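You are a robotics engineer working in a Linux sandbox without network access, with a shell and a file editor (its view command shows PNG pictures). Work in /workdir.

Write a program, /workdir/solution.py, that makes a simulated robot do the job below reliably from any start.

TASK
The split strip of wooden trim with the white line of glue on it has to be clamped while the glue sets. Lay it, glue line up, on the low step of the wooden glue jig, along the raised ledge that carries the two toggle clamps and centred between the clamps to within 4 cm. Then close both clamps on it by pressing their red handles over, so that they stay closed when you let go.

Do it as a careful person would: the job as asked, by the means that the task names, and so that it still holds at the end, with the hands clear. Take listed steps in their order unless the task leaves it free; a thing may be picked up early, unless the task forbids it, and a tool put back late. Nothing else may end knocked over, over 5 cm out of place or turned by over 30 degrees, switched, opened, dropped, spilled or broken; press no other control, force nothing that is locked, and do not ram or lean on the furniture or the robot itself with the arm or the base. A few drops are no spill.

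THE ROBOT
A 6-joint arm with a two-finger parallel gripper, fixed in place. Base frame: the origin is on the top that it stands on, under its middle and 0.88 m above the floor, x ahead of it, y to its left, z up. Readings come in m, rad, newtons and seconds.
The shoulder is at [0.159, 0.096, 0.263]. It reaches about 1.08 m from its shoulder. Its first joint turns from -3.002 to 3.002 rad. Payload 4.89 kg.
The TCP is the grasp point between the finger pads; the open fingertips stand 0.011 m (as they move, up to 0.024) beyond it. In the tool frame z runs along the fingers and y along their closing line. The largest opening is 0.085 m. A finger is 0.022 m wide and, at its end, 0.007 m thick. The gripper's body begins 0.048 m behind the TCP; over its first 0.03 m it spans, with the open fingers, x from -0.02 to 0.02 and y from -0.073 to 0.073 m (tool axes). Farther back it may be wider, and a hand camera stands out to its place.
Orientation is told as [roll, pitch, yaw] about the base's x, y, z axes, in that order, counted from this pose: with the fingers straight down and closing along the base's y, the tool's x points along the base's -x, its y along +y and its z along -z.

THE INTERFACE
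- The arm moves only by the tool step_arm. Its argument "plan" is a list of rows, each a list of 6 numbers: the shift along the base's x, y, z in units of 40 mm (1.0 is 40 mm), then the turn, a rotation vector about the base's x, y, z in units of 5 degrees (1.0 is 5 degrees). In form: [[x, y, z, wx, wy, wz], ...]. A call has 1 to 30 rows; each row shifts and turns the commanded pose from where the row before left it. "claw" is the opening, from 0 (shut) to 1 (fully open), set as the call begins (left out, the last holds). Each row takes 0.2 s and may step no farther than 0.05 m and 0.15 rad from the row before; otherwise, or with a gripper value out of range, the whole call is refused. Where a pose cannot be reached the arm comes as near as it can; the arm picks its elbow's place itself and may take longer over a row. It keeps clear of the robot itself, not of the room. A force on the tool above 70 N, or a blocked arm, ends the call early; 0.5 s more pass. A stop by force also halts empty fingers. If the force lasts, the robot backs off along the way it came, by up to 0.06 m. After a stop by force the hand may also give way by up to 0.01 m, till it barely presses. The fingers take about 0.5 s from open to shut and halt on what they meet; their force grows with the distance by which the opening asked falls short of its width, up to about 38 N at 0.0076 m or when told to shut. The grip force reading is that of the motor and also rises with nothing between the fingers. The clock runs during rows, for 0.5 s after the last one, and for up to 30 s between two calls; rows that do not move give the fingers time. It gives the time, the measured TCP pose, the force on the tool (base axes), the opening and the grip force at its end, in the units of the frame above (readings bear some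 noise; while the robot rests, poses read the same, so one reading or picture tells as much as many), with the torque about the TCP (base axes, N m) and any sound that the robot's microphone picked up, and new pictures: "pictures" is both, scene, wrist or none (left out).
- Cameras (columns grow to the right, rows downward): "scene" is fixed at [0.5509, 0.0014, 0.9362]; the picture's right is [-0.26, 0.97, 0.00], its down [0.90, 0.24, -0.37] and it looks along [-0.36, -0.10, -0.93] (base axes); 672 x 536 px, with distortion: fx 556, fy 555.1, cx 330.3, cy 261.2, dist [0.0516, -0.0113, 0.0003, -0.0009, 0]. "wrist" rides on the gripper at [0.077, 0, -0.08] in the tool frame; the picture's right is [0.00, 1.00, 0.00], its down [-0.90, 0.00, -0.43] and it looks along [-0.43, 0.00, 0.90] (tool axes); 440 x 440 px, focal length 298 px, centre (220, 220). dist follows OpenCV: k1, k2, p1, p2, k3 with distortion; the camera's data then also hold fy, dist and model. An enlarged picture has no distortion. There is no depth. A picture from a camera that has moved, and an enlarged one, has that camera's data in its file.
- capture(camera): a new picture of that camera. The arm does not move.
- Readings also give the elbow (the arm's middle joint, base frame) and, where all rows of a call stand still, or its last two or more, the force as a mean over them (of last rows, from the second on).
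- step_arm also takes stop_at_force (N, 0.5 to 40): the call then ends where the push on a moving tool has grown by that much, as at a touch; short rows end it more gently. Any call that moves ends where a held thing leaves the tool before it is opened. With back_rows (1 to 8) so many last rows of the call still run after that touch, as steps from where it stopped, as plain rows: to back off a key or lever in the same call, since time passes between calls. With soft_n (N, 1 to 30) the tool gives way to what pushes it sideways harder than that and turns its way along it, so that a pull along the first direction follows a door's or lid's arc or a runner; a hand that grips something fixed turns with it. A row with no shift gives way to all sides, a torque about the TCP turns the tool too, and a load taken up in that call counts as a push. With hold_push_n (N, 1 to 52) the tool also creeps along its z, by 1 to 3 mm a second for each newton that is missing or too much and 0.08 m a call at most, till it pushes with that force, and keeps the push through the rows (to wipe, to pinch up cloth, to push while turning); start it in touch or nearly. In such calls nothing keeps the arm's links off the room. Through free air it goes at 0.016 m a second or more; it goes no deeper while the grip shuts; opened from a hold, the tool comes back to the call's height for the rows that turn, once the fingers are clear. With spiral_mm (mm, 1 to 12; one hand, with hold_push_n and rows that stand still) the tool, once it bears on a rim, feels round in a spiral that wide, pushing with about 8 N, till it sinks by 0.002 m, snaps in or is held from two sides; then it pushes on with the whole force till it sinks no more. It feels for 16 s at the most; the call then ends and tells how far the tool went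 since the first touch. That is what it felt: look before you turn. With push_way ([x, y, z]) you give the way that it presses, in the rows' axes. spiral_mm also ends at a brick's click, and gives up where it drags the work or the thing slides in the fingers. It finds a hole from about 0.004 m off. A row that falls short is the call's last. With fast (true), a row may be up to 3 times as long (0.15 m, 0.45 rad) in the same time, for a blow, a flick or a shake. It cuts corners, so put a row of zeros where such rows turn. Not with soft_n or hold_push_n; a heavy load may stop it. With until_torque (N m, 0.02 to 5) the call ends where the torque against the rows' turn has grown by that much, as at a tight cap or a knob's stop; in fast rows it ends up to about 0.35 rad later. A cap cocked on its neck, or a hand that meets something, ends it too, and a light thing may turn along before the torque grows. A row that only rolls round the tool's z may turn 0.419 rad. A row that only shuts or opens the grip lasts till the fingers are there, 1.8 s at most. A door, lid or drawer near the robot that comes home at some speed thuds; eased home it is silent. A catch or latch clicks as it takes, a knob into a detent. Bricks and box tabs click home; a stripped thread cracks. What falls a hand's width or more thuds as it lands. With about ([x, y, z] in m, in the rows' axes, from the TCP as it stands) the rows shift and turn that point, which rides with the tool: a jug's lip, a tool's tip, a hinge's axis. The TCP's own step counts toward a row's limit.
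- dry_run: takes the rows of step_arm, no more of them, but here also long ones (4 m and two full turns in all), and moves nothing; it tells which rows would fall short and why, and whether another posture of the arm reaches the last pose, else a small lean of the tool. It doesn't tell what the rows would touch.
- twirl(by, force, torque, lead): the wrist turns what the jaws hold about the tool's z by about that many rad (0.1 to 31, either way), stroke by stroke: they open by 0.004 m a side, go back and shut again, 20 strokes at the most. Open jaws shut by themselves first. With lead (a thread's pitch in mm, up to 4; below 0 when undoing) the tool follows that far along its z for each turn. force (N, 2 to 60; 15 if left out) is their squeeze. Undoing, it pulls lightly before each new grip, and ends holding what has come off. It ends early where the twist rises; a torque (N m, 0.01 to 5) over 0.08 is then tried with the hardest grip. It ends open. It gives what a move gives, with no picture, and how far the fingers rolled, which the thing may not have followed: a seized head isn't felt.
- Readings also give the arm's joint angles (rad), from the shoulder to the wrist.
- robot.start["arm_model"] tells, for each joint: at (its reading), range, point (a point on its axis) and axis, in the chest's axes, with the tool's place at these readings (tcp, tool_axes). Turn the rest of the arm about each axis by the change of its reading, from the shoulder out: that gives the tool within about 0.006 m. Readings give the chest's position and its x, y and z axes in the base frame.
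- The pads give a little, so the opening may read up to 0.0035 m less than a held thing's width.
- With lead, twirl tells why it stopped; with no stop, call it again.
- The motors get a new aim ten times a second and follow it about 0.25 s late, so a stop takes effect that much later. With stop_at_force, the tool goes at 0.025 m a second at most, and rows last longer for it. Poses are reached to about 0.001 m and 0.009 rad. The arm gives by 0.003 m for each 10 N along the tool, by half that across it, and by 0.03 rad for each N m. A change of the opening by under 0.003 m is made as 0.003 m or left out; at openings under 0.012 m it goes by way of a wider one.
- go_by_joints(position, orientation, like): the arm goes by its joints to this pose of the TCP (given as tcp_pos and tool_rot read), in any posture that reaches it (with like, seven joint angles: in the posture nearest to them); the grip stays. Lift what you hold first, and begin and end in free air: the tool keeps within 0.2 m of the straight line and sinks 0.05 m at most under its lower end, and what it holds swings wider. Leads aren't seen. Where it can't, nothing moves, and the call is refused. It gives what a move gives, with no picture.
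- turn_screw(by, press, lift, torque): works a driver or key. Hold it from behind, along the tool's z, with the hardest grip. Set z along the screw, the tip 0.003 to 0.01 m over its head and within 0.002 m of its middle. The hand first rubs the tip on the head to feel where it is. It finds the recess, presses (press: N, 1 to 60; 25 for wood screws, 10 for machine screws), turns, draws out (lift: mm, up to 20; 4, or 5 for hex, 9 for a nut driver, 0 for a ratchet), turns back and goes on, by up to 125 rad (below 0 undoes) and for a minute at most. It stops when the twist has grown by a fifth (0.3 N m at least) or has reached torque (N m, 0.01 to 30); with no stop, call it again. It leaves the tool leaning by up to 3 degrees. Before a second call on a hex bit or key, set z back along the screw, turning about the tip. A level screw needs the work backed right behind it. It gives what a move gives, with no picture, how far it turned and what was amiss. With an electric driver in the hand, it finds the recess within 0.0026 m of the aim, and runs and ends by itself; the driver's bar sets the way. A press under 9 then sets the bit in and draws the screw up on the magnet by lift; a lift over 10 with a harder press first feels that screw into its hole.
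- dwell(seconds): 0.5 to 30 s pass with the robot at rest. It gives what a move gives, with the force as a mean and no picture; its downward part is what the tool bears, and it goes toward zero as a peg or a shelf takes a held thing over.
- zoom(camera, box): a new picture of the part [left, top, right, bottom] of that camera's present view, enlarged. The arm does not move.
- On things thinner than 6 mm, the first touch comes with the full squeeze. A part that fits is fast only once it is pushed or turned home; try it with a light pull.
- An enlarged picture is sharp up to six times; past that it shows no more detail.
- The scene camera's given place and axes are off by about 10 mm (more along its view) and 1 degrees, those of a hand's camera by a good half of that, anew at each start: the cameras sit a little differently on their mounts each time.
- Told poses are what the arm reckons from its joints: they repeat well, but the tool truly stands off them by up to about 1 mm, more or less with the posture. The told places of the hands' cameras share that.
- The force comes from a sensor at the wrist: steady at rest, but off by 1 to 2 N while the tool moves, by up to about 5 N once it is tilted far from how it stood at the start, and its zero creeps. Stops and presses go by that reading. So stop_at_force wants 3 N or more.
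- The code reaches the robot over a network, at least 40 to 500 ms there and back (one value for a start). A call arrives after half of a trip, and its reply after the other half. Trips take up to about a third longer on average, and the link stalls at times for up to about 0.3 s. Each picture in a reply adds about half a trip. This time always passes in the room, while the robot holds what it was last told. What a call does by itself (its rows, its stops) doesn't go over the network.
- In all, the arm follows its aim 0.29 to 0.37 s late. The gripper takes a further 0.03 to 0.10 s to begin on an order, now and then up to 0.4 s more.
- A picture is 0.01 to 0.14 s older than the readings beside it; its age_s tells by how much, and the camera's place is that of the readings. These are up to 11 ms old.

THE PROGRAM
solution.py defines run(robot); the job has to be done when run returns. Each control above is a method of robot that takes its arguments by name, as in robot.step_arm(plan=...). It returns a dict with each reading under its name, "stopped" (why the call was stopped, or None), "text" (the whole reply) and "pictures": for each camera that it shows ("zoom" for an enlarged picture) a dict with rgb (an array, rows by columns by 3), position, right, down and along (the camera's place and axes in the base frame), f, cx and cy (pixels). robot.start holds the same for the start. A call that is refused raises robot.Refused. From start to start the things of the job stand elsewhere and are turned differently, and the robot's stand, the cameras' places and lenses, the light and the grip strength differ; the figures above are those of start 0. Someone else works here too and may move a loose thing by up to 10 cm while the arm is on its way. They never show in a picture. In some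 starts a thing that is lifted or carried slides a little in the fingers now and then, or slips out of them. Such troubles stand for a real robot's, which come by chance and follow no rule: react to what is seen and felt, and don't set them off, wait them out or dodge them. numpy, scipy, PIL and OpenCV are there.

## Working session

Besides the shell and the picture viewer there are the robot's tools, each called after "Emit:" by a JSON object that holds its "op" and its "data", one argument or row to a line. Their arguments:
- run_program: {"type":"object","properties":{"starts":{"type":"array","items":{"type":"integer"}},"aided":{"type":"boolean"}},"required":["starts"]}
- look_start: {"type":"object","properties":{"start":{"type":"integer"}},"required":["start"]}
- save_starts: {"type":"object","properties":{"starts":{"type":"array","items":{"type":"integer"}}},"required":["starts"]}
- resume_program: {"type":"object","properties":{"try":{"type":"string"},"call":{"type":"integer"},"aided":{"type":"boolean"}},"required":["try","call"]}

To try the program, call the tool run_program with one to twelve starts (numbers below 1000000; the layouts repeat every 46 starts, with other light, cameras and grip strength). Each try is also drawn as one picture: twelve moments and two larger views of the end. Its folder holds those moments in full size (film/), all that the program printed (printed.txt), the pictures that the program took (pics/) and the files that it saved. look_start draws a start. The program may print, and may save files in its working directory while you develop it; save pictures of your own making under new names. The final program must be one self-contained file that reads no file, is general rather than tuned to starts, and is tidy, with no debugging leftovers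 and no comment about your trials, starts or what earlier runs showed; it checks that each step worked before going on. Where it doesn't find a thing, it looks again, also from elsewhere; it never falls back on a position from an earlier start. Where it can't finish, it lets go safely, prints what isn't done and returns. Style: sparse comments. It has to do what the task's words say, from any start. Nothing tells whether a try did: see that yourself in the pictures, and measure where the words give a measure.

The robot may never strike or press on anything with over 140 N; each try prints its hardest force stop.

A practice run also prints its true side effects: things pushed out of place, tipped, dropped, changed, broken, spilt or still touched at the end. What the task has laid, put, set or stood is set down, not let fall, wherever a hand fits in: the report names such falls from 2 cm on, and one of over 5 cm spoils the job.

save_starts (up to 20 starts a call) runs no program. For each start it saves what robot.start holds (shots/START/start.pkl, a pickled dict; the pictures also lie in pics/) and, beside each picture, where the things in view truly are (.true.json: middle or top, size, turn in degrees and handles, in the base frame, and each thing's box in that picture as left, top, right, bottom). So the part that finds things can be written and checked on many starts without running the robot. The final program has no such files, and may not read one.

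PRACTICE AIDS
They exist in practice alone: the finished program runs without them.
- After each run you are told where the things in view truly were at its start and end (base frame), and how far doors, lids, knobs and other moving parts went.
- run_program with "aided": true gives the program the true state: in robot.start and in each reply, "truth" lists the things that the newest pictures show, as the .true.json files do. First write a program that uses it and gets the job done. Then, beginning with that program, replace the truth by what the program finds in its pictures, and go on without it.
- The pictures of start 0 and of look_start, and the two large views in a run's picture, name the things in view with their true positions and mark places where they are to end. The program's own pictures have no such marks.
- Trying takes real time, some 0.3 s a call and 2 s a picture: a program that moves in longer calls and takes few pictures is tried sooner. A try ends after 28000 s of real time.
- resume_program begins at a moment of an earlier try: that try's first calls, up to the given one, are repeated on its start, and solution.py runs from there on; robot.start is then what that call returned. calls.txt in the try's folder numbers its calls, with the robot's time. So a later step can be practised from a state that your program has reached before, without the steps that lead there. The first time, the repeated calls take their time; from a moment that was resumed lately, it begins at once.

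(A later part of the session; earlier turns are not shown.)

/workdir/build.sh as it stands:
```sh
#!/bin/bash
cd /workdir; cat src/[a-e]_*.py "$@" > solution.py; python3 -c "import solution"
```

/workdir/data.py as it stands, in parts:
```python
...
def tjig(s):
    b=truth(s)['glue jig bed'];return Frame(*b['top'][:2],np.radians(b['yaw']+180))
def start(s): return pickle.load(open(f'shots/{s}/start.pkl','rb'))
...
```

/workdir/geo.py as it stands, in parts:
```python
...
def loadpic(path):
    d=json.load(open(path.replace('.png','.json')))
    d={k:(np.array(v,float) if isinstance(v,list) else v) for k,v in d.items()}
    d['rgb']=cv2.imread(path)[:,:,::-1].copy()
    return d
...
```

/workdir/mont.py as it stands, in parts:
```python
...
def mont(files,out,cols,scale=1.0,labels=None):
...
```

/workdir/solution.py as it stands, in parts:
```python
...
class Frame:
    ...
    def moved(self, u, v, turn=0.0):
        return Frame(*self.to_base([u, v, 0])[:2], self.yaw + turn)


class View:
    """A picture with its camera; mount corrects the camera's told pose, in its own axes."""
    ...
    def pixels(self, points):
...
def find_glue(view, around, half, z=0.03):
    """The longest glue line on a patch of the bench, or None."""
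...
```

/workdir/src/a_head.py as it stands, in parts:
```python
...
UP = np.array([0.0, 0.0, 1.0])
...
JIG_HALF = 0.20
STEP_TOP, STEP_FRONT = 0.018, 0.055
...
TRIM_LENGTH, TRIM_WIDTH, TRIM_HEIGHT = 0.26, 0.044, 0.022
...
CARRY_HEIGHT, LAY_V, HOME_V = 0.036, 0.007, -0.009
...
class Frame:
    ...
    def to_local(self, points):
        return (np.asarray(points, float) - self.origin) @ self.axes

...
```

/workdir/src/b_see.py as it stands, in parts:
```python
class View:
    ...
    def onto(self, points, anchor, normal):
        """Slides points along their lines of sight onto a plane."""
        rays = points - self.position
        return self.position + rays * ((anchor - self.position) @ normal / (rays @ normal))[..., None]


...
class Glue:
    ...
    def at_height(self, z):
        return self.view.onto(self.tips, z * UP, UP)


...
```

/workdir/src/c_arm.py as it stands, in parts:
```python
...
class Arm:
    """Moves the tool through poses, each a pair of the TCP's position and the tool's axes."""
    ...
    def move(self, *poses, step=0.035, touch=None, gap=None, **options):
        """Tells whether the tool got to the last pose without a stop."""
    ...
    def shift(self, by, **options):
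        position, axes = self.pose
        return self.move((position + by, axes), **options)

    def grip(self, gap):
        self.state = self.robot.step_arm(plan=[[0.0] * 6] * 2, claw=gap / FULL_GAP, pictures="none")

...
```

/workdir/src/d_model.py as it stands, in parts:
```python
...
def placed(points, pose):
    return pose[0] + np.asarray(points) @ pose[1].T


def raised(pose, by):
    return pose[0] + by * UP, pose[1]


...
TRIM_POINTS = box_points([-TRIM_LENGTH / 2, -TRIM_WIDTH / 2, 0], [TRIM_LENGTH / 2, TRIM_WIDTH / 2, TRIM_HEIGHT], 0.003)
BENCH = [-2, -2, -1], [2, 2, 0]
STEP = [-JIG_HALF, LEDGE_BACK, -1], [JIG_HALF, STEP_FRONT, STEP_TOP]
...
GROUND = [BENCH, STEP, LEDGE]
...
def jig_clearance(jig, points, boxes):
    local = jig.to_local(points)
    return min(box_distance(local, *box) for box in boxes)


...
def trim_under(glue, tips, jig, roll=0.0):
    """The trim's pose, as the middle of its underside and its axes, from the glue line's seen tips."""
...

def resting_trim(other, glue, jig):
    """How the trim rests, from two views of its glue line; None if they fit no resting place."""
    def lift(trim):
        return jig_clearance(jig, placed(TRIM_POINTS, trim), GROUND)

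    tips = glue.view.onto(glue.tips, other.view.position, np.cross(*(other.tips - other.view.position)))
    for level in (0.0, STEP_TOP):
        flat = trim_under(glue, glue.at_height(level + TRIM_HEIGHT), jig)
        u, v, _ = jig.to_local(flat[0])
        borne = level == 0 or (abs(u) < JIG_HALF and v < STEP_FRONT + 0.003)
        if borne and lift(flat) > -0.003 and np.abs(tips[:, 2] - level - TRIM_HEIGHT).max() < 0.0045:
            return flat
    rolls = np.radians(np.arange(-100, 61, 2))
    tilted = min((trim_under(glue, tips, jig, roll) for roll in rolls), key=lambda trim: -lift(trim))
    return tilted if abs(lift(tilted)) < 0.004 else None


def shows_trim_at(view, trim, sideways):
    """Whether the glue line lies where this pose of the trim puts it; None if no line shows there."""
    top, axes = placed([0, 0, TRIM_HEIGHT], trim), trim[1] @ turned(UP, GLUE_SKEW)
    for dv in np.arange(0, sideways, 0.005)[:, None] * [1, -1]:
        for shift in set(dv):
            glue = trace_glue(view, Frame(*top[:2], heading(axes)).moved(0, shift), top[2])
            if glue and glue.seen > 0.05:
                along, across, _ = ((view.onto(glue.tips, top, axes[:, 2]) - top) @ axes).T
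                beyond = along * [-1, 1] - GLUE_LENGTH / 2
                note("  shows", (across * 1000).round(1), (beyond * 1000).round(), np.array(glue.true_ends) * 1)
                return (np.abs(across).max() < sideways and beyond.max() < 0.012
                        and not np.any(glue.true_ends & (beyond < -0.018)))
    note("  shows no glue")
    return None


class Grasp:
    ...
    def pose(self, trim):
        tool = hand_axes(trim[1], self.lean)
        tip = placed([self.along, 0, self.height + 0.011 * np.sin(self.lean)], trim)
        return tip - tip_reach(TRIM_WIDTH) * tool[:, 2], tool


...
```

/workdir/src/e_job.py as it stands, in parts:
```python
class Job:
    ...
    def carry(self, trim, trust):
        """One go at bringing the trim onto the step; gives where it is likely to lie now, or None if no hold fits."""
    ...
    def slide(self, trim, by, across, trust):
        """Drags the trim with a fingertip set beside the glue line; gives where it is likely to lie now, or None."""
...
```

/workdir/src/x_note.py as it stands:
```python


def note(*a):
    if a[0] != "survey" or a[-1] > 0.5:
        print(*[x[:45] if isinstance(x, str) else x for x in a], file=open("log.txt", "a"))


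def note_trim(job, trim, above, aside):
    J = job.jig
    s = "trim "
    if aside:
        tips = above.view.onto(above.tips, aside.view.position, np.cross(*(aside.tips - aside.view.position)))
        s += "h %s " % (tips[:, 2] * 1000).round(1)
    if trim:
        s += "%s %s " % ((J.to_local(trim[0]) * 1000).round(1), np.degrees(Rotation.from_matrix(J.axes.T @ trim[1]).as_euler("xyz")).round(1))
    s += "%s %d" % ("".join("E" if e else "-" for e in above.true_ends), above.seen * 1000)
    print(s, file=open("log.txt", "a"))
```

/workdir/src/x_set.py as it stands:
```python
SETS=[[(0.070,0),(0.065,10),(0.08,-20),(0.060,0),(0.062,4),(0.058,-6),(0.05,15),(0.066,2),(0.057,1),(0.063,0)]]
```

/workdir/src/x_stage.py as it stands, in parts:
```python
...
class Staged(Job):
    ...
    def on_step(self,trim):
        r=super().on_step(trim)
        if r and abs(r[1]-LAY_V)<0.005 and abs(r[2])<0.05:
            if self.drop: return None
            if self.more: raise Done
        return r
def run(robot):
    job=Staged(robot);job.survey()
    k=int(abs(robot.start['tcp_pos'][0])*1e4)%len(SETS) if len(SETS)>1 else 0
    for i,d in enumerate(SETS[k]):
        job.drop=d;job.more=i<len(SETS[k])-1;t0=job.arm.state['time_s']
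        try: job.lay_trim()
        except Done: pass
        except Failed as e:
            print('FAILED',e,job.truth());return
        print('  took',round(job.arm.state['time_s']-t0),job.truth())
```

Emit:
{"op": "run_program", "data": {
  "starts": [30,33],
  "aided": true
}}

```text
start 30: the program ran to its end; ended at 437 s after 425 calls; force stops 0; side effects: none; picture: runs/017_start30/film.png
truly, at the start (base frame, m): split pine trim middle [0.406, 0.104, 0.011], turned 10.0 degrees; glue jig bed top [0.43, -0.065, 0.018], turned -180.0 degrees; left toggle clamp middle [0.52, -0.187, 0.143], turned to -80.0 degrees (shut -80.0, open 0.0); right toggle clamp middle [0.34, -0.187, 0.143], turned to -80.0 degrees (shut -80.0, open 0.0); left toggle clamp rubber pad middle [0.52, -0.096, 0.128], slid to -0.0 (shut 0.0, open 0.007); left toggle clamp arm middle [0.52, -0.129, 0.107], turned to -69.4 degrees (shut -75.0, open 4.0); right toggle clamp rubber pad middle [0.34, -0.096, 0.128], slid to -0.0 (shut 0.0, open 0.007); right toggle clamp arm middle [0.34, -0.129, 0.107], turned to -69.4 degrees (shut -75.0, open 4.0)
truly, at the end (base frame, m): split pine trim middle [0.439, 0.009, 0.025], turned 0.0 degrees; glue jig bed top [0.43, -0.065, 0.018], turned -180.0 degrees; left toggle clamp middle [0.52, -0.187, 0.143], turned to -80.0 degrees (shut -80.0, open 0.0); right toggle clamp middle [0.34, -0.187, 0.143], turned to -80.0 degrees (shut -80.0, open 0.0); left toggle clamp rubber pad middle [0.52, -0.096, 0.128], slid to -0.0 (shut 0.0, open 0.007); left toggle clamp arm middle [0.52, -0.129, 0.107], turned to -69.4 degrees (shut -75.0, open 4.0); right toggle clamp rubber pad middle [0.34, -0.096, 0.128], slid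 to -0.0 (shut 0.0, open 0.007); sanding block middle [0.615, 0.049, 0.015], turned 90.0 degrees; right toggle clamp arm middle [0.34, -0.129, 0.107], turned to -69.4 degrees (shut -75.0, open 4.0); brass hinges drawer middle [0.377, -0.022, -0.133], slid to 0.0 (shut 0.0, open 0.38)
truly, parts that move: left toggle clamp turns from -80 (shut) to 0 (open) degrees: -80 at the start, -80 to -80 on the way, -80 at the end; right toggle clamp turns from -80 (shut) to 0 (open) degrees: -80 at the start, -80 to -80 on the way, -80 at the end; left toggle clamp rubber pad slides from 0 (shut) to 7 (open) mm: -0 at the start, -0 to -0 on the way, -0 at the end; left toggle clamp arm turns from -75 (shut) to 4 (open) degrees: -69.4 at the start, -69.4 to -69.4 on the way, -69.4 at the end; right toggle clamp rubber pad slides from 0 (shut) to 7 (open) mm: -0 at the start, -0 to -0 on the way, -0 at the end; right toggle clamp arm turns from -75 (shut) to 4 (open) degrees: -69.4 at the start, -69.4 to -69.4 on the way, -69.4 at the end; brass hinges drawer slides from 0 (shut) to 380 (open) mm: 0 at the start, 0 to 0 on the way, 0 at the end; barrel bolts drawer slides from 0 (shut) to 380 (open) mm: 0 at the start, 0 to 0 on the way, 0 at the end
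drop (0.07, 0) -> (array([0.007, 0.084, 0.011]), 1.0, 0)
  took 78 (array([0.009, 0.008, 0.029]), 0.0, 0)
drop (0.065, 10) -> (array([-0.003,  0.089,  0.011]), 1.0, 0)
  took 54 (array([0.008, 0.008, 0.029]), 0.0, 0)
drop (0.08, -20) -> (array([0.009, 0.08 , 0.023]), -15.0, 13)
  took 57 (array([0.009, 0.007, 0.029]), 0.0, 0)
drop (0.06, 0) -> (array([0.008, 0.069, 0.021]), 0.0, 33)
FAILED the trim was not found (array([0.011, 0.073, 0.025]), 0.0, 112)

start 33: the program ran to its end; ended at 587 s after 429 calls; force stops 1, the hardest at 70 N; side effects: none; picture: runs/017_start33/film.png
truly, at the start (base frame, m): split pine trim middle [0.218, 0.241, 0.011], turned -119.0 degrees; glue jig bed top [0.35, 0.187, 0.018], turned -135.0 degrees; left toggle clamp middle [0.5, 0.165, 0.143], turned to -80.0 degrees (shut -80.0, open 0.0); right toggle clamp middle [0.373, 0.037, 0.143], turned to -80.0 degrees (shut -80.0, open 0.0); left toggle clamp rubber pad middle [0.436, 0.229, 0.128], slid to -0.0 (shut 0.0, open 0.007); left toggle clamp arm middle [0.459, 0.206, 0.107], turned to -69.4 degrees (shut -75.0, open 4.0); right toggle clamp rubber pad middle [0.309, 0.101, 0.128], slid to -0.0 (shut 0.0, open 0.007); sanding block middle [0.403, 0.396, 0.015], turned 135.0 degrees; right toggle clamp arm middle [0.332, 0.078, 0.107], turned to -69.4 degrees (shut -75.0, open 4.0)
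truly, at the end (base frame, m): split pine trim middle [0.346, 0.172, 0.029], turned -135.0 degrees; glue jig bed top [0.35, 0.187, 0.018], turned -135.0 degrees; left toggle clamp middle [0.5, 0.165, 0.143], turned to -80.0 degrees (shut -80.0, open 0.0); right toggle clamp middle [0.373, 0.037, 0.143], turned to -80.0 degrees (shut -80.0, open 0.0); left toggle clamp rubber pad middle [0.436, 0.229, 0.128], slid to -0.0 (shut 0.0, open 0.007); left toggle clamp arm middle [0.459, 0.206, 0.107], turned to -69.4 degrees (shut -75.0, open 4.0); right toggle clamp rubber pad middle [0.309, 0.101, 0.128], slid to -0.0 (shut 0.0, open 0.007); right toggle clamp arm middle [0.332, 0.078, 0.107], turned to -69.4 degrees (shut -75.0, open 4.0); sanding block middle [0.403, 0.396, 0.015], turned 135.0 degrees; brass hinges drawer middle [0.282, 0.181, -0.133], slid to 0.0 (shut 0.0, open 0.38)
truly, parts that move: left toggle clamp turns from -80 (shut) to 0 (open) degrees: -80 at the start, -80 to -80 on the way, -80 at the end; right toggle clamp turns from -80 (shut) to 0 (open) degrees: -80 at the start, -80 to -80 on the way, -80 at the end; left toggle clamp rubber pad slides from 0 (shut) to 7 (open) mm: -0 at the start, -0 to -0 on the way, -0 at the end; left toggle clamp arm turns from -75 (shut) to 4 (open) degrees: -69.4 at the start, -69.4 to -69.4 on the way, -69.4 at the end; right toggle clamp rubber pad slides from 0 (shut) to 7 (open) mm: -0 at the start, -0 to -0 on the way, -0 at the end; right toggle clamp arm turns from -75 (shut) to 4 (open) degrees: -69.4 at the start, -69.4 to -69.4 on the way, -69.4 at the end; brass hinges drawer slides from 0 (shut) to 380 (open) mm: 0 at the start, 0 to 0 on the way, 0 at the end; barrel bolts drawer slides from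 0 (shut) to 380 (open) mm: 0 at the start, 0 to 0 on the way, 0 at the end
drop (0.07, 0) -> (array([-0.015,  0.086,  0.011]), -133.0, 0)
  took 85 (array([-0.013,  0.006,  0.029]), -135.0, 0)
drop (0.065, 10) -> (array([-0.014,  0.073,  0.024]), -123.0, 16)
  took 62 (array([-0.013,  0.008,  0.029]), -135.0, 0)
drop (0.08, -20) -> (array([-0.011,  0.086,  0.022]), -148.0, 13)
  took 124 (array([-0.011,  0.006,  0.029]), -135.0, 0)
drop (0.06, 0) -> (array([-0.013,  0.084,  0.022]), -136.0, 90)
  took 154 (array([-0.012,  0.007,  0.029]), -135.0, 0)
drop (0.062, 4) -> (array([-0.016,  0.076,  0.02 ]), -135.0, 27)
  took 100 (array([-0.014, -0.008,  0.029]), -135.0, 0)
  took 9 (array([-0.014, -0.008,  0.029]), -135.0, 0)
  took 9 (array([-0.014, -0.008,  0.029]), -135.0, 0)
  took 9 (array([-0.014, -0.008,  0.029]), -135.0, 0)
  took 9 (array([-0.014, -0.008,  0.029]), -135.0, 0)
  took 9 (array([-0.014, -0.008,  0.029]), -135.0, 0)
```

```bash
cd /workdir; cut -c1-110 runs/017_start30/log.txt | head -90
```

```text
trim h [23.  23.2] [-33.5 167.7   0. ] [0.  0.  9.9] EE 215
grasp 8 0 0.005 0.062 u -0.003
  shows [-0.5 -0.6] [-6.  0.] [0 1]
grip 0.0439 35.1
  shows [0.6 1.1] [-21. -40.] [0 0]
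DROP (0.07, 0) (array([0.007, 0.084, 0.011]), 1.0, 0)
trim h [22.8 23.5] [-5.  85.5  0. ] [0.  0.  0.8] EE 215
slide [0, 0.03, 0] 1.0 8
  shows [-0.8 -0.4] [ -1. -93.] [1 0]
trim h [22.1 22.8] [ -5.1 113.4  -0. ] [0.  0.  3.9] EE 215
grasp 8 0 0.005 0.062 u -0.003
  shows [-0.4 -0.4] [-6.  0.] [0 1]
grip 0.0439 34.4
  shows [2.3 1.6] [-21. -40.] [0 0]
down [0.0001 0.0075 0.0459] stopped in row 12: the force on the tool chan [0.9, 0.2, -0.1]
trim h [40.4 41.3] [-2.9  9.2 18. ] [ 0.   0.  -0.1] EE 229
trim h [40.1 41.1] [-2.9  9.1 18. ] [ 0.   0.  -0.1] EE 229
grasp 8 0 0.005 0.055 u -0.003
  shows [-0.4 -0.3] [-6.  0.] [0 1]
grip 0.0439 34.7
  shows [1.9 1.2] [-21. -39.] [0 0]
DROP (0.065, 10) (array([-0.003,  0.089,  0.011]), 1.0, 0)
trim h [22.6 23.3] [-14.3  90.5   0. ] [0.  0.  1.3] EE 215
grasp 8 0 0.013 0.051 u -0.003
  shows [-0.6 -0.6] [-4.  0.] [0 1]
grip 0.0439 35.0
  shows [1.6 1.2] [-19. -28.] [0 0]
down [0.0002 0.0077 0.0539] stopped in row 11: the force on the tool chan [0.7, 0.3, 1.6]
trim h [41.  41.5] [-3.6  9.4 18. ] [0.  0.  0.1] EE 229
trim h [40.6 41.1] [-3.6  9.3 18. ] [0.  0.  0.1] EE 229
grasp 8 0 0.005 0.055 u -0.003
  shows [-0.2 -0.2] [-6. -0.] [0 1]
grip 0.0439 34.8
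  shows [2.7 1.4] [-21. -40.] [0 0]
DROP (0.08, -20) (array([0.009, 0.08 , 0.023]), -15.0, 13)
trim h [38.5 29.2] [-2.2 82.  12.3] [-11.8  -3.2 -15. ] EE 224
grasp 8 0 0.005 0.062 u -0.003
  shows [-0.3 -0.3] [-9. -0.] [0 1]
grip 0.0439 34.6
  shows [1.3 1.5] [-59. -41.] [0 0]
down [0.0002 0.0067 0.0467] stopped in row 12: the force on the tool chan [0.1, 0.0, -0.4]
trim h [40.5 41.3] [-3.   8.6 18. ] [ 0.   0.  -0.3] EE 229
trim h [40.7 41.1] [-3.3  8.8 18. ] [ 0.   0.  -0.3] EE 229
grasp 8 0 0.005 0.055 u -0.003
  shows [-0.2 -0.3] [-5.  0.] [0 1]
grip 0.0439 34.8
  shows [0.9 1.6] [-20. -40.] [0 0]
DROP (0.06, 0) (array([0.008, 0.069, 0.021]), 0.0, 33)
trim h [26.5 35.6] [-3.4 62.7 14.3] [-40.1   0.    0.2] EE 221
grasp 8 0 0.013 0.051 u -0.003
  shows [-0.  -0.3] [-10.  -1.] [0 1]
grip 0.0301 34.0
trim h [69.9 59.3] -E 191
trim h [69.7 61.5] EE 145
trim h [71.1 59.1] -- 190
trim h [70.  58.9] -E 191
trim h [69.4 61.1] E- 148
trim h [70.3 59.2] -- 190
trim h [70.2 59.4] -E 191
trim h [69.8 61.1] E- 146
trim h [70.5 59.4] -- 190
trim h [69.8 59.2] -E 191
trim h [69.8 61.1] E- 153
trim h [70.8 59.2] -- 190
trim h [69.5 58.8] -E 191
trim h [69.8 61.4] EE 142
trim h [71.  59.3] -- 191
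trim h [70.1 59.4] -E 191
trim h [69.7 62. ] -- 141
trim h [70.7 59.4] -- 191
trim h [69.5 58.4] -E 191
trim h [69.4 61. ] E- 155
trim h [71.2 59.7] -- 190
trim h [69.7 59. ] -E 191
trim h [43.8 47.5] -E 191
trim h [70.2 59.6] -E 191
trim h [42.9 47. ] -E 190
trim h [70.1 59. ] -E 191
trim h [69.1 60.7] -- 153
trim h [70.9 59.6] -E 191
```

```bash
cd /workdir; grep -n -A32 'DROP (0.08, -20)' runs/017_start33/log.txt | cut -c1-100 | grep -v shows; echo ......; grep -A30 'DROP (0.06, 0)' runs/017_start33/log.txt | cut -c1-100 | grep -v shows | tail -22;  echo ......; grep -A24 'DROP (0.062, 4)' runs/017_start33/log.txt | cut -c1-100; grep -n -i 'stop\|force' runs/017_start33/calls.txt | head
```

```text
35:DROP (0.08, -20) (array([-0.011,  0.086,  0.022]), -148.0, 13)
36-trim h [38.2 29.9] [-1.5 80.2 12.7] [-13.8  -3.  -13.1] EE 225
37-grasp 8 0 0.005 0.062 u -0.003
39-trim h [22.3 22.1] [-55.6 153.3   0. ] [ 0.   0.  -8.3] E- 204
40-trim h [23.1 23.1] [-56.6 153.1   0. ] [ 0.   0.  -8.3] EE 216
41-grasp 8 0 0.005 0.062 u -0.003
43-grip 0.0441 41.2
45-carry stopped stopped in row 14: the held thing left the to [0.001 0.077 0.064] 0.0
46-trim h [23.  23.1] [-5.7 86.7  0. ] [ 0.   0.  -2.9] EE 216
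47-slide [0, 0.03, 0] 1.0 8
49-trim h [23.5 23.6] [ -7.8 116.3   0. ] [0.  0.  6.1] EE 216
50-grasp 8 0 0.005 0.062 u -0.003
52-grip 0.0441 41.7
54-down [0.0007 0.0064 0.0464] stopped in row 11: the force on the tool chan [-0.7, -0.2, -1.8]
55-trim h [40.  40.1] [-2.1  5.8 18. ] [ 0.   0.  -0.3] EE 229
56-trim h [39.9 39.7] [-2.2  5.5 18. ] [ 0.   0.  -0.3] EE 229
57-grasp 8 -0.015 0.005 0.05 u -0.003
59-grip 0.0441 41.7
61-DROP (0.06, 0) (array([-0.013,  0.084,  0.022]), -136.0, 90)
62-trim h [29.3 16.5] [-4.7 73.3 26.7] [-100.    -0.2   -0.6] EE 214
63-edge grip 0.022
64-trim h [23.1 23.5] [ -9.3 111.3   0. ] [ 0.   0.  -0.3] EE 216
65-grasp 8 0 0.005 0.062 u -0.003
67-grip 0.0441 41.8
......
trim h [29.3 16.5] [-4.7 73.3 26.7] [-100.    -0.2   -0.6] EE 214
edge grip 0.022
trim h [23.1 23.5] [ -9.3 111.3   0. ] [ 0.   0.  -0.3] EE 216
grasp 8 0 0.005 0.062 u -0.003
grip 0.0441 41.8
carry stopped stopped in row 9: the held thing left the too [0.    0.074 0.064] 0.0
trim h [22.9 23.2] [-2.5 90.9  0. ] [ 0.   0.  -1.4] EE 216
grasp 8 0 0.013 0.051 u -0.003
grip 0.0441 41.6
carry stopped stopped in row 6: the held thing left the too [0.    0.082 0.072] 0.0
trim h [22.8 23.3] [-2.2 89.1  0. ] [ 0.   0.  -0.7] EE 215
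slide [0, 0.03, 0] 1.0 8
trim h [22.8 23.1] [ -4.9 117.7   0. ] [0.  0.  9.4] EE 216
grasp 8 0 0.005 0.062 u -0.003
grip 0.0441 41.5
down [-0.0001  0.0068  0.0527] stopped in row 8: the force on the tool chang [-0.1, -0.2, -1.8]
trim h [40.1 40.4] [-2.6  6.  18. ] [0. 0. 0.] EE 229
trim h [40.4 40.6] [-2.2  6.1 18. ] [0. 0. 0.] EE 229
grasp 8 0 0.005 0.05 u -0.003
grip 0.0441 42.0
DROP (0.062, 4) (array([-0.016,  0.076,  0.02 ]), -135.0, 27)
trim h [33.6 27.2] [-7.5 81.4  8.4] [ 1.9  1.8 -0.1] EE 221
......
DROP (0.062, 4) (array([-0.016,  0.076,  0.02 ]), -135.0, 27)
trim h [33.6 27.2] [-7.5 81.4  8.4] [ 1.9  1.8 -0.1] EE 221
grasp 8 0 0.013 0.051 u -0.003
  shows [-0.3 -0.1] [0. 1.] [1 1]
grip 0.0 33.9
trim h [22.3 22.8] [ -6.2 101.4   0. ] [0.  0.  1.4] EE 216
grasp 8 0 0.005 0.055 u -0.003
  shows [-0.4 -0.5] [-0.  1.] [1 1]
grip 0.0441 41.6
  shows [-0.5 -0.6] [ -5. -41.] [0 0]
carry stopped stopped in row 15: the held thing left the to [0.    0.011 0.065] 0.0
trim h [40.3 40.7] [-3.  21.3 18. ] [0.  0.  0.4] EE 229
  shows [-0.4 -0.8] [-55.   0.] [0 0]
pushed None
trim h [40.6 40.9] [-3.6 -9.7 18. ] [ 0.   0.  -0.5] EE 229
trim h [39.9 40.6] [-3.7 -9.7 18. ] [ 0.   0.  -0.4] EE 229
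trim h [40.4 40.6] [-4.  -9.7 18. ] [ 0.   0.  -0.5] EE 229
trim h [40.7 41.3] [-3.8 -9.6 18. ] [ 0.   0.  -0.5] EE 229
trim h [40.5 41.2] [-3.6 -9.7 18. ] [ 0.   0.  -0.4] EE 229
trim h [40.  40.3] [-3.5 -9.8 18. ] [ 0.   0.  -0.5] EE 229
```

```bash
cd /workdir && cat src/e_job.py
```

```text
class Job:
    def __init__(self, robot):
        self.arm = Arm(robot)
        self.jig, self.mount = None, np.zeros(6)
        self.undone = ["laying the trim on the jig"] + [f"closing the {name} clamp" for name in CLAMPS]

    def look(self):
        return View(self.arm.picture("wrist"), self.mount)

    def over_jig(self, u, v, z, yaw=0.0, lean=0.0, roll=0.0):
        tilt = Rotation.from_euler("zxy", [yaw, roll, lean]).as_matrix()
        return self.jig.to_base([u, v, z]), self.jig.axes @ tilt @ HAND_DOWN

    def travel(self, *choices, gap=FULL_GAP):
        """Goes through free air to the first of these poses that is in reach."""
        for pose in choices:
            route = [raised(p, FREE_HEIGHT - p[0][2]) for p in (self.arm.pose, pose) if p[0][2] < FREE_HEIGHT - 0.02]
            if self.arm.reaches(*route, pose):
                if self.arm.pose[0][2] < 0.1:
                    self.arm.shift(0.05 * UP)
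                return self.arm.move(*route, pose, gap=gap)
        return False

    def spot_jig(self):
        yield from self.arm.state["pictures"].values()
        for bearing in np.radians([0, 40, -40, 80, -80]):
            ahead = Frame(0.06, 0, bearing)
            if self.travel((ahead.to_base([0.42, 0, 0.40]), hand_axes(ahead.axes, 0.2))):
                yield self.arm.picture("wrist")
                yield self.arm.picture("scene")

    def survey(self):
        """Finds the jig, and fixes its place and the hand camera's mounting from several sides."""
        views = [(0, -0.04, 0.29, 1.3, 0.21), (0.03, 0.04, 0.27, -1.3, 0.21), (0.02, 0.03, 0.32, 0, 0.31),
                 (0.02, -0.03, 0.25, 0.6, 0.2, -0.15), (0.04, 0.0, 0.25, -0.6, 0.2), (0.05, -0.06, 0.30, 0, 0.3)]
        for picture in self.spot_jig():
            self.jig, sightings = find_jig(View(picture)), []
            for view in views if self.jig else ():
                if not self.travel(self.over_jig(*view)):
                    continue
                seen = self.look()
                marks = jig_marks(seen, self.jig)
                if marks is None:
                    continue
                sightings.append((seen.picture, *marks))
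                self.jig, mount, misfit = fit_jig(sightings, self.jig)
                note("survey", len(marks[0]), self.jig.origin.round(4), round(np.degrees(self.jig.yaw), 2), round(misfit, 2))
                if len(sightings) >= 4 and misfit < 1.0:
                    self.mount = mount
                    return
        raise Failed("the glue jig was not found")

    def spot_glue(self, expected):
        if expected:
            yield Frame(*expected[0][:2], heading(expected[1]))
        patch = self.jig.moved(-0.05, 0.10), (0.4, 0.3)
        for u, v in ((-0.03, 0.10), (0.12, 0.10), (-0.12, 0.18), (0.05, 0.0), (0.0, 0.25)):
            if self.travel(*(self.over_jig(u, v, 0.32, lean=lean) for lean in (0.25, 0.4, 0.55))):
                for view in (self.look, lambda: View(self.arm.picture("scene"))):
                    glue = find_glue(view(), *patch)
                    if glue:
                        yield glue.frame

    def view_glue(self, rough, slant):
        """The glue line as seen from that angle to the side of straight above it."""
        rough = Frame(*rough.origin[:2], self.jig.yaw + np.clip(line_angle(rough.yaw - self.jig.yaw), -1, 1))
        side, z = 0.25 * np.sin(slant), min(0.04 + 0.25 * np.cos(slant), FREE_HEIGHT + 0.01)
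        poses = [(rough.to_base([ahead, side, z]), hand_axes(rough.axes, lean, -0.75 * slant))
                 for ahead, lean in ((0.05, 0.3), (0.08, 0.4), (0.12, 0.5))]
        return find_glue(self.look(), rough, (0.25, 0.17)) if self.travel(*poses) else None

    def locate_trim(self, expected=None):
        for rough in self.spot_glue(expected):
            for slants in ((28, 0, -22, 55, 40), (-22, 5, 35, 55), (45, 15, -10)):
                views = (self.view_glue(rough, slant) for slant in np.radians(slants))
                lines = list(itertools.islice(filter(None, views), 2))
                if len(lines) < 2:
                    break
                trim = resting_trim(*lines, self.jig)
                note_trim(self, trim, lines[1], lines[0])
                seen = lines[1].frame
                if trim and any(lines[1].true_ends) and np.linalg.norm(seen.origin - rough.origin) < 0.05:
                    return trim
                rough = seen
        raise Failed("the trim was not found")

    def still_there(self, trim, sideways=0.004):
        return shows_trim_at(self.look(), trim, sideways)

    def on_step(self, trim):
        """The trim's u, v and turn if it lies flat on the step, else None."""
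        u, v, z = self.jig.to_local(trim[0])
        if trim[1][2, 2] > 0.9999 and abs(z - STEP_TOP) < 0.001:
            return u, v, line_angle(heading(trim[1]) - self.jig.yaw)
        return None

    def way_to_step(self, trim, u):
        """The trim's poses from its place to over the step, clear of the robot's plate and of the clamps."""
        jig, way = self.jig, [raised(trim, 0.008)]
        while box_distance(placed(TRIM_POINTS, way[0]) * [1, 1, 0] + 0.08 * UP, *PLATE) < 0.02:
            way = [(way[0][0] + 0.01 * jig.axes[:, 0], trim[1]), raised(trim, 0.008)]
        way.reverse()
        height = max(CARRY_HEIGHT, trim[0][2] + 0.015)
        way.append((way[-1][0] * [1, 1, 0] + height * UP, turned(UP, heading(trim[1]))))
        v = jig.to_local(trim[0])[1]
        way.append((jig.to_base([u, np.clip(v, LAY_V, 0.085), height]), jig.axes))
        way.append((jig.to_base([u, LAY_V, height]), jig.axes))
        return way

    def holds_trim(self):
        return abs(self.arm.gap - TRIM_WIDTH) < 0.0035 and self.arm.state["finger_force"] > 10

    def let_go(self):
        """Sets down whatever the fingers hold, opens them and rises."""
        arm = self.arm
        if arm.gap > 0.01 and arm.state["finger_force"] > 10:
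            position, axes = arm.pose
            lowest = (tip_reach(arm.gap) * axes[2, 2] + position[2]) - 0.002
            arm.shift(-lowest * UP, step=0.002, touch=4)
            note("down", self.jig.to_local(arm.pose[0]).round(4), arm.state["stopped"], arm.state["ft_force"])
            arm.grip(min(arm.gap + 0.007, FULL_GAP))
        arm.shift(0.05 * UP, step=0.015)

    def carry(self, trim, trust):
        """One go at bringing the trim onto the step; gives where it is likely to lie now, or None if no hold fits."""
        arm = self.arm
        for grasp, u in grasps(self.jig, trim)[:20]:
            way = self.way_to_step(trim, u)
            hold, route = grasp.pose(trim), [grasp.pose(pose) for pose in way]
            approach = raised(hold, 0.15), raised(hold, 0.045)
            if arm.reaches(*approach, hold, *route, raised(route[-1], -0.02)):
                break
        else:
            return None
        note("grasp", round(np.degrees(grasp.lean)), grasp.along, grasp.height, grasp.opening, "u", round(u, 3))
        if not arm.move(*approach, gap=grasp.opening) or not (trust or self.still_there(trim)):
            return trim
        if not arm.move(hold, step=0.01, touch=6):
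            note("descent stopped", arm.state["stopped"])
            arm.shift(0.05 * UP)
            return trim
        arm.grip(0)
        note("grip", arm.gap, arm.state["finger_force"])
        if not self.holds_trim() or not (trust or self.still_there(trim) in (True, None)):
            arm.grip(grasp.opening)
            arm.shift(0.05 * UP, step=0.015)
            return trim
        if not arm.move(*route, step=0.01, touch=6):
            note("carry stopped", arm.state["stopped"], self.jig.to_local(arm.pose[0]).round(3), arm.gap)
            if self.holds_trim():
                arm.shift(0.03 * self.jig.axes[:, 1], step=0.01, touch=6)
        position, axes = arm.pose
        turn = axes @ hold[1].T
        self.let_go()
        return position + turn @ (trim[0] - hold[0]), turn @ trim[1]

    def slide(self, trim, by, across, trust):
        """Drags the trim with a fingertip set beside the glue line; gives where it is likely to lie now, or None."""
        arm = self.arm
        for share, lean in itertools.product((1.0, 0.7, 0.4), (8, 16, 25)):
            shift = share * (self.jig.axes @ by)
            spots = (fingertip_on(trim, along, across, lean) for along in sorted(np.linspace(-0.1, 0.1, 41), key=abs))
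            strokes = ((spot, (spot[0] + shift, spot[1])) for spot in spots)
            stroke = next((s for s in strokes if all(hand_fits(self.jig, pose, 0) for pose in s)), None)
            if stroke and arm.reaches(raised(stroke[0], 0.15), *stroke):
                break
        else:
            return None
        note("slide", by, share, lean)
        if not self.travel(raised(stroke[0], 0.035), gap=0) or not (trust or self.still_there(trim)):
            return trim
        arm.move(raised(stroke[0], 0.006), step=0.01, touch=5)
        touched = not arm.move(raised(stroke[0], -0.008), step=0.002, touch=4)
        if touched and abs(arm.pose[0][2] - stroke[0][0][2]) < 0.005:
            position, axes = arm.pose
            arm.move(*[(position, axes)] * 3, (position + shift, axes), step=0.004, hold_push_n=6, push_way=[0, 0, -1])
            trim = trim[0] + shift, trim[1]
        arm.shift(0.05 * UP)
        return trim

    def turn_up(self, trim):
        """For a trim on its narrow side: moves it off from the step by its upper edge, then tips it glue line up."""
        arm, jig = self.arm, self.jig
        middle, axes = placed([0, 0, TRIM_HEIGHT / 2], trim) * [1, 1, 0], turned(UP, heading(trim[1]))
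        u, v, _ = jig.to_local(middle)
        clear = jig.to_base([min(u, -0.01), max(v, 0.14), 0]), jig.axes

        def at_edge(place, lean, gap, side=0.0, rise=0.0):
            tool = hand_axes(place[1], lean)
            return placed([0, side, 0.033 + 0.011 * np.sin(lean) + rise], place) - tip_reach(gap) * tool[:, 2], tool

        for lean in np.radians([6, 12, 18, 24]):
            hold, there = at_edge((middle, axes), lean, TRIM_HEIGHT), at_edge(clear, lean, TRIM_HEIGHT)
            if hand_fits(jig, hold, 0.04) and arm.reaches(raised(hold, 0.15), hold, there):
                break
        else:
            return None
        if self.travel(raised(hold, 0.03), gap=0.04) and arm.move(hold, step=0.01, touch=5):
            arm.grip(0)
            note("edge grip", arm.gap)
            if abs(arm.gap - TRIM_HEIGHT) < 0.003 and arm.move(raised(hold, 0.004), raised(there, 0.004), there, step=0.01):
                arm.grip(0.08)
                arm.move(*(at_edge(clear, lean, 0.08, side, 0.003) for side in (0, -0.052)), step=0.01, touch=8)
                trim = placed([0, -0.033, 0], clear), jig.axes
            else:
                arm.grip(0.04)
        arm.shift(0.05 * UP)
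        return trim

    def push_to_ledge(self, trim, trust):
        """Pushes the trim toward the ledge with the sides of both open fingers, which also squares it."""
        u, v, turn = self.on_step(trim)
        z = STEP_TOP + 0.006 + tip_reach(FULL_GAP)
        behind = TRIM_WIDTH / 2 + 0.011
        for yaw in (-np.pi / 2, np.pi / 2):
            begin = self.over_jig(u, v + behind + 0.008 + 0.06 * abs(turn), z, yaw)
            end = self.over_jig(u, HOME_V + behind, z, yaw)
            if self.arm.reaches(raised(begin, 0.18), begin, end) and self.travel(raised(begin, 0.04)):
                if (trust or self.still_there(trim)) and self.arm.move(begin, step=0.01, touch=5):
                    self.arm.move(end, step=0.004, touch=6)
                    note("pushed", self.arm.state["stopped"])
                    self.arm.shift(0.01 * self.jig.axes[:, 1])
                    trim = self.jig.to_base([u, HOME_V, STEP_TOP]), self.jig.axes
                self.arm.shift(0.05 * UP)
                return trim
        return None

    def lay_trim(self):
        expected = last = None
        for _ in range(16):
            trim = self.locate_trim(expected)
            trust = last is not None and np.linalg.norm(last[0] - trim[0]) < 0.004
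            u, v, turn = self.on_step(trim) or (np.nan,) * 3
            expected, last = None, trim
            if abs(u) < 0.022 and abs(v - HOME_V) < 0.007 and abs(turn) < 0.035:
                return trim
            if trim[1][2, 2] < 0.3:
                expected = self.turn_up(trim)
            elif abs(u) < 0.022 and abs(turn) < 0.25:
                expected = self.push_to_ledge(trim, trust)
            elif abs(turn) < 0.25:
                expected = self.slide(trim, [-u, 0, 0], 0.013 if v < 0.015 else -0.013, trust)
            expected = expected or self.carry(trim, trust) or self.slide(trim, [0, 0.03, 0], -0.013, trust)
            if expected is None:
                raise Failed("the hand cannot get at the trim")
        raise Failed("the trim would not come to lie along the ledge")

    def on_handle(self, u, angle):
        """The pose in which the shut fingertips touch the back of a handle that stands at that angle."""
        tool = hand_axes(self.jig.axes, np.radians(15), np.radians(25))
        back = handle_point(u, angle, 0.128) + 0.008 * np.array([0, -np.cos(angle), np.sin(angle)])
        return self.jig.to_base(back) - 0.0065 * tool[:, 1] - tip_reach(0) * tool[:, 2], tool

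    def press_handle(self, u, beyond, trim):
        arm = self.arm
        arc = [self.on_handle(u, angle) for angle in np.linspace(OPEN - np.radians(10), SHUT + beyond, 24)]
        if not self.travel(raised(arc[0], 0.07), gap=0):
            raise Failed("the arm cannot reach a clamp's handle")
        if arm.move(arc[0], step=0.015, touch=10):
            self.still_there(trim, 0.008)
            arm.move(*arc[1:13], step=0.012)
            self.still_there(trim, 0.008)
            arm.move(*arc[13:], step=0.012)
            note("pressed", arm.state["stopped"], arm.state["ft_force"])
        arm.shift(self.jig.axes @ [0, -0.03, 0.10])

    def inspect(self):
        if not self.travel(*(self.over_jig(0.06, 0.03, 0.28, lean=lean) for lean in (0.25, 0.4))):
            raise Failed("the arm cannot look at the clamps")
        view = self.look()
        angles = {name: handle_angle(view, self.jig, u) for name, u in CLAMPS.items()}
        note("handles", {k: round(np.degrees(a), 1) for k, a in angles.items()})
        return [name for name, angle in angles.items() if not angle > SHUT - np.radians(6)]

    def close_clamps(self, trim):
        still_open = list(CLAMPS)
        for beyond in np.radians([3, 5, 7]):
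            for name in still_open:
                self.press_handle(CLAMPS[name], beyond, trim)
            still_open = self.inspect()
            self.undone = [f"closing the {name} clamp" for name in still_open]
            if not still_open:
                break
        else:
            raise Failed("a handle does not stay over")
        if not self.still_there(trim, sideways=0.012):
            self.undone = ["keeping the trim in its place"]
            raise Failed("the trim is not seen under the clamps")


def run(robot):
    job = Job(robot)
    try:
        job.survey()
        trim = job.lay_trim()
        job.undone.pop(0)
        job.close_clamps(trim)
        print("The trim lies along the ledge and both clamps are closed.")
    except (Failed, robot.Refused) as reason:
        if job.arm.pose[0][2] < FREE_HEIGHT:
            job.let_go()
        print(f"Not done: {', '.join(job.undone)} ({reason}).")
```

```bash
cd /workdir && cat > t6.py <<'EOF'
from solution import *;from geo import loadpic;from data import *;import glob;from mont import mont
J=tjig(30);fs=sorted(glob.glob('runs/017_start30/pics/*wrist.png'));print(len(fs))
ims=[];lab=[]
for f in fs[41:53]:
    v=View(loadpic(f));g=find_glue(v,J.moved(0,0.06),(0.25,0.17));im=cv2.imread(f)
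    if g:
        for p in v.pixels(g.tips): cv2.circle(im,tuple(int(x) for x in p),7,(0,255,0),2)
    ims.append(im);lab.append(f[-13:-10])
mont(ims,'pics/m.png',6,0.56,lab)
EOF
python3 t6.py
```

```text
134
```

View /workdir/pics/m.png

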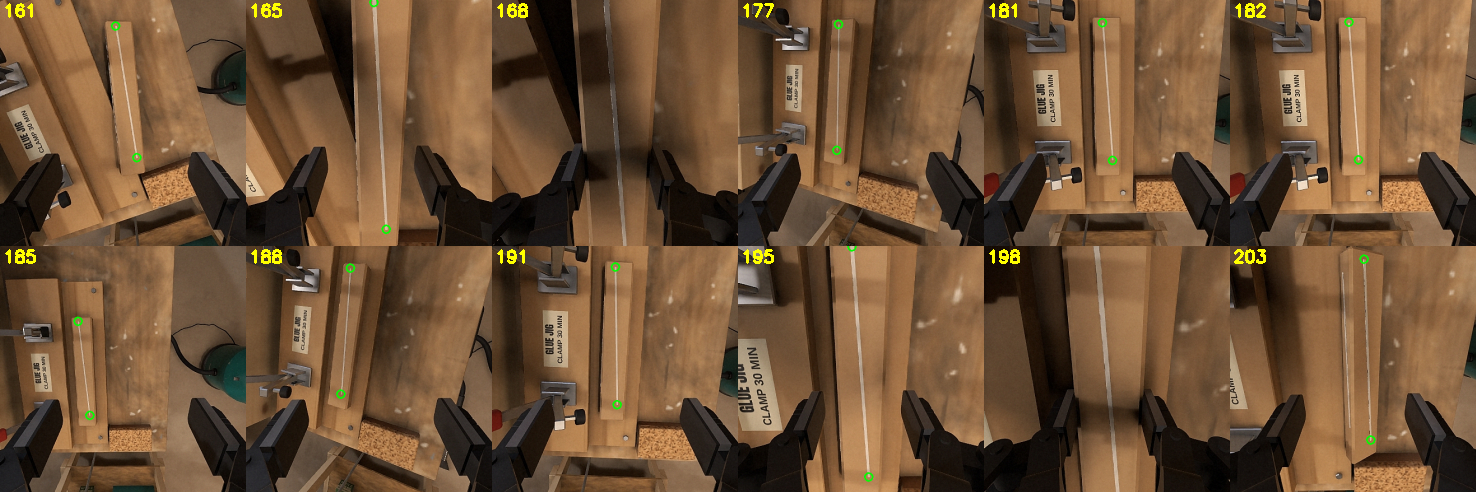

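```bash
cd /workdir && sed -i 's/fs\[41:53\]/fs[53:65]/' t6.py && python3 t6.py
```

```text
134
```

View /workdir/pics/m.png

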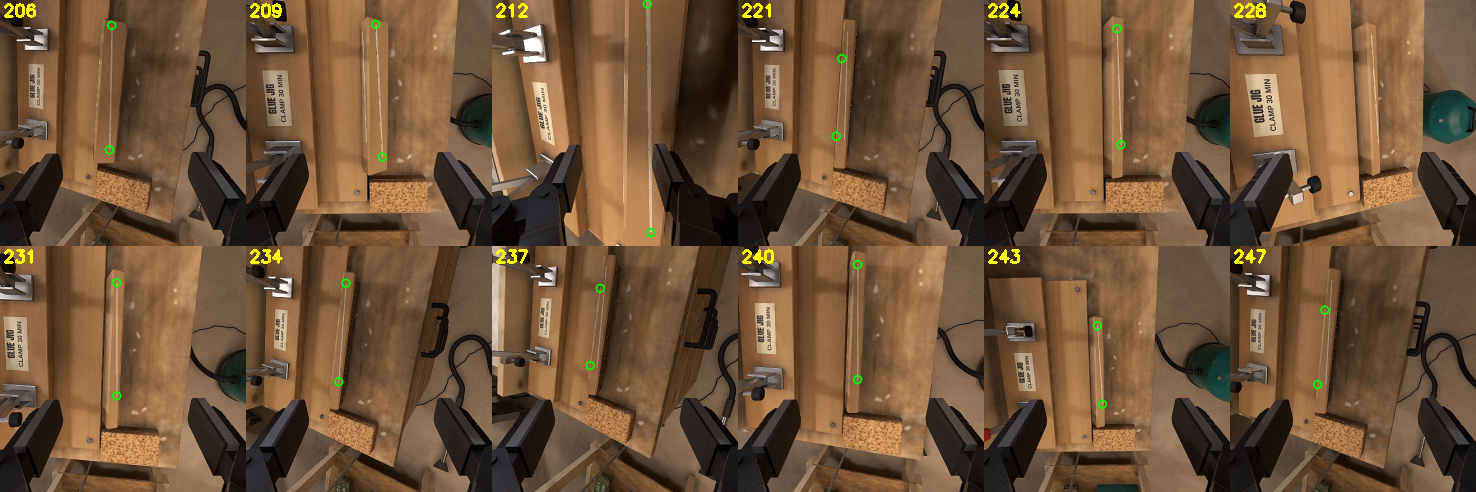

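```bash
cd /workdir && python3 - <<'EOF'
s=open('src/d_model.py').read()
a=s.index('def resting_trim');b=s.index('def shows_trim_at')
s=s[:a]+'''def resting_trim(other, glue, jig):
    """How the trim rests, from two views of its glue line: flat, on its side or on the step's edge; else None."""
    def lift(trim, boxes=GROUND):
        return jig_clearance(jig, placed(TRIM_POINTS, trim), boxes)

    def unrest(trim):
        return max(abs(lift(trim, [BENCH])), abs(lift(trim, [STEP])))

    tips = glue.view.onto(glue.tips, other.view.position, np.cross(*(other.tips - other.view.position)))
    for level in (0.0, STEP_TOP):
        flat = trim_under(glue, glue.at_height(level + TRIM_HEIGHT), jig)
        u, v, _ = jig.to_local(flat[0])
        borne = level == 0 or (abs(u) < JIG_HALF and v < STEP_FRONT + 0.003)
        if borne and lift(flat) > -0.003 and np.abs(tips[:, 2] - level - TRIM_HEIGHT).max() < 0.0045:
            return flat
    on_side = trim_under(glue, tips, jig, -np.pi / 2)
    if abs(on_side[1][2, 0]) < 0.025 and abs(lift(on_side)) < 0.004:
        return on_side
    tilted = min((trim_under(glue, tips, jig, roll) for roll in np.radians(np.arange(-56, 7))), key=unrest)
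    return tilted if unrest(tilted) < 0.004 else None


'''+s[b:]
s=s.replace('''def raised(pose, by):
    return pose[0] + by * UP, pose[1]''','''def raised(pose, by, way=UP):
    return pose[0] + by * way, pose[1]''')
open('src/d_model.py','w').write(s)

s=open('src/e_job.py').read()
s=s.replace("for slants in ((28, 0, -22, 55, 40), (-22, 5, 35, 55), (45, 15, -10)):","for slants in ((28, 0, -22, 55, 40), (-22, 5, 35, 55), (55, 36, 15)):")
s=s.replace('''            approach = raised(hold, 0.15), raised(hold, 0.045)
''','''            hover = raised(hold, 0.045, trim[1][:, 2])
            approach = raised(hover, 0.1), hover
''')
s=s.replace('''            note("descent stopped", arm.state["stopped"])
            arm.shift(0.05 * UP)
''','''            note("descent stopped", arm.state["stopped"])
            arm.move(hover)
''')
s=s.replace('''            arm.grip(grasp.opening)
            arm.shift(0.05 * UP, step=0.015)
''','''            arm.grip(grasp.opening)
            arm.move(hover, step=0.015)
''')
s=s.replace("for _ in range(16):","for _ in range(30):")
s=s.replace('''            expected = expected or self.carry(trim, trust) or self.slide(trim, [0, 0.03, 0], -0.013, trust)
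''','''            room = [0, 0.03 if trim[1][2, 2] > 0.94 else 0.012, 0]
            expected = expected or self.carry(trim, trust) or self.slide(trim, room, -0.013, trust)
''')
open('src/e_job.py','w').write(s)
open('src/x_note.py','a').write('''

class _Spy:
    def __init__(self, robot):
        self.robot = robot

    def __getattr__(self, k):
        return getattr(self.robot, k)

    def step_arm(self, **k):
        r = self.robot.step_arm(**k)
        why = r["stopped"] or ""
        if why and "as much as was asked" not in why and "left the tool" not in why or "out of reach" in r["text"]:
            import traceback
            print("STOP", round(r["time_s"]), (why or "reach")[:90], [f.name + str(f.lineno) for f in traceback.extract_stack()[-4:-1]])
        return r


_init = Arm.__init__
Arm.__init__ = lambda self, robot: _init(self, _Spy(robot))
''')
s=open('src/x_stage.py').read()
s=s.replace("        if r and abs(r[1]-LAY_V)<0.005 and abs(r[2])<0.05:\n            if self.drop: return None\n            if self.more: raise Done","        if r and self.drop: return None\n        if r: raise Done")
s=s.replace("k=int(abs(robot.start['tcp_pos'][0])*1e4)%len(SETS) if len(SETS)>1 else 0","k=int(abs(robot.start['tcp_pos'][0])*1e4)%len(SETS)")
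open('src/x_stage.py','w').write(s)
EOF
echo 'SETS=[[(0.060,0),(0.062,4),(0.058,-4),(0.064,-2),(0.057,1),(0.061,2),(0.063,0)]]' > src/x_set.py
./build.sh src/x_note.py src/x_stage.py src/x_set.py
```

```text
(no output)
```

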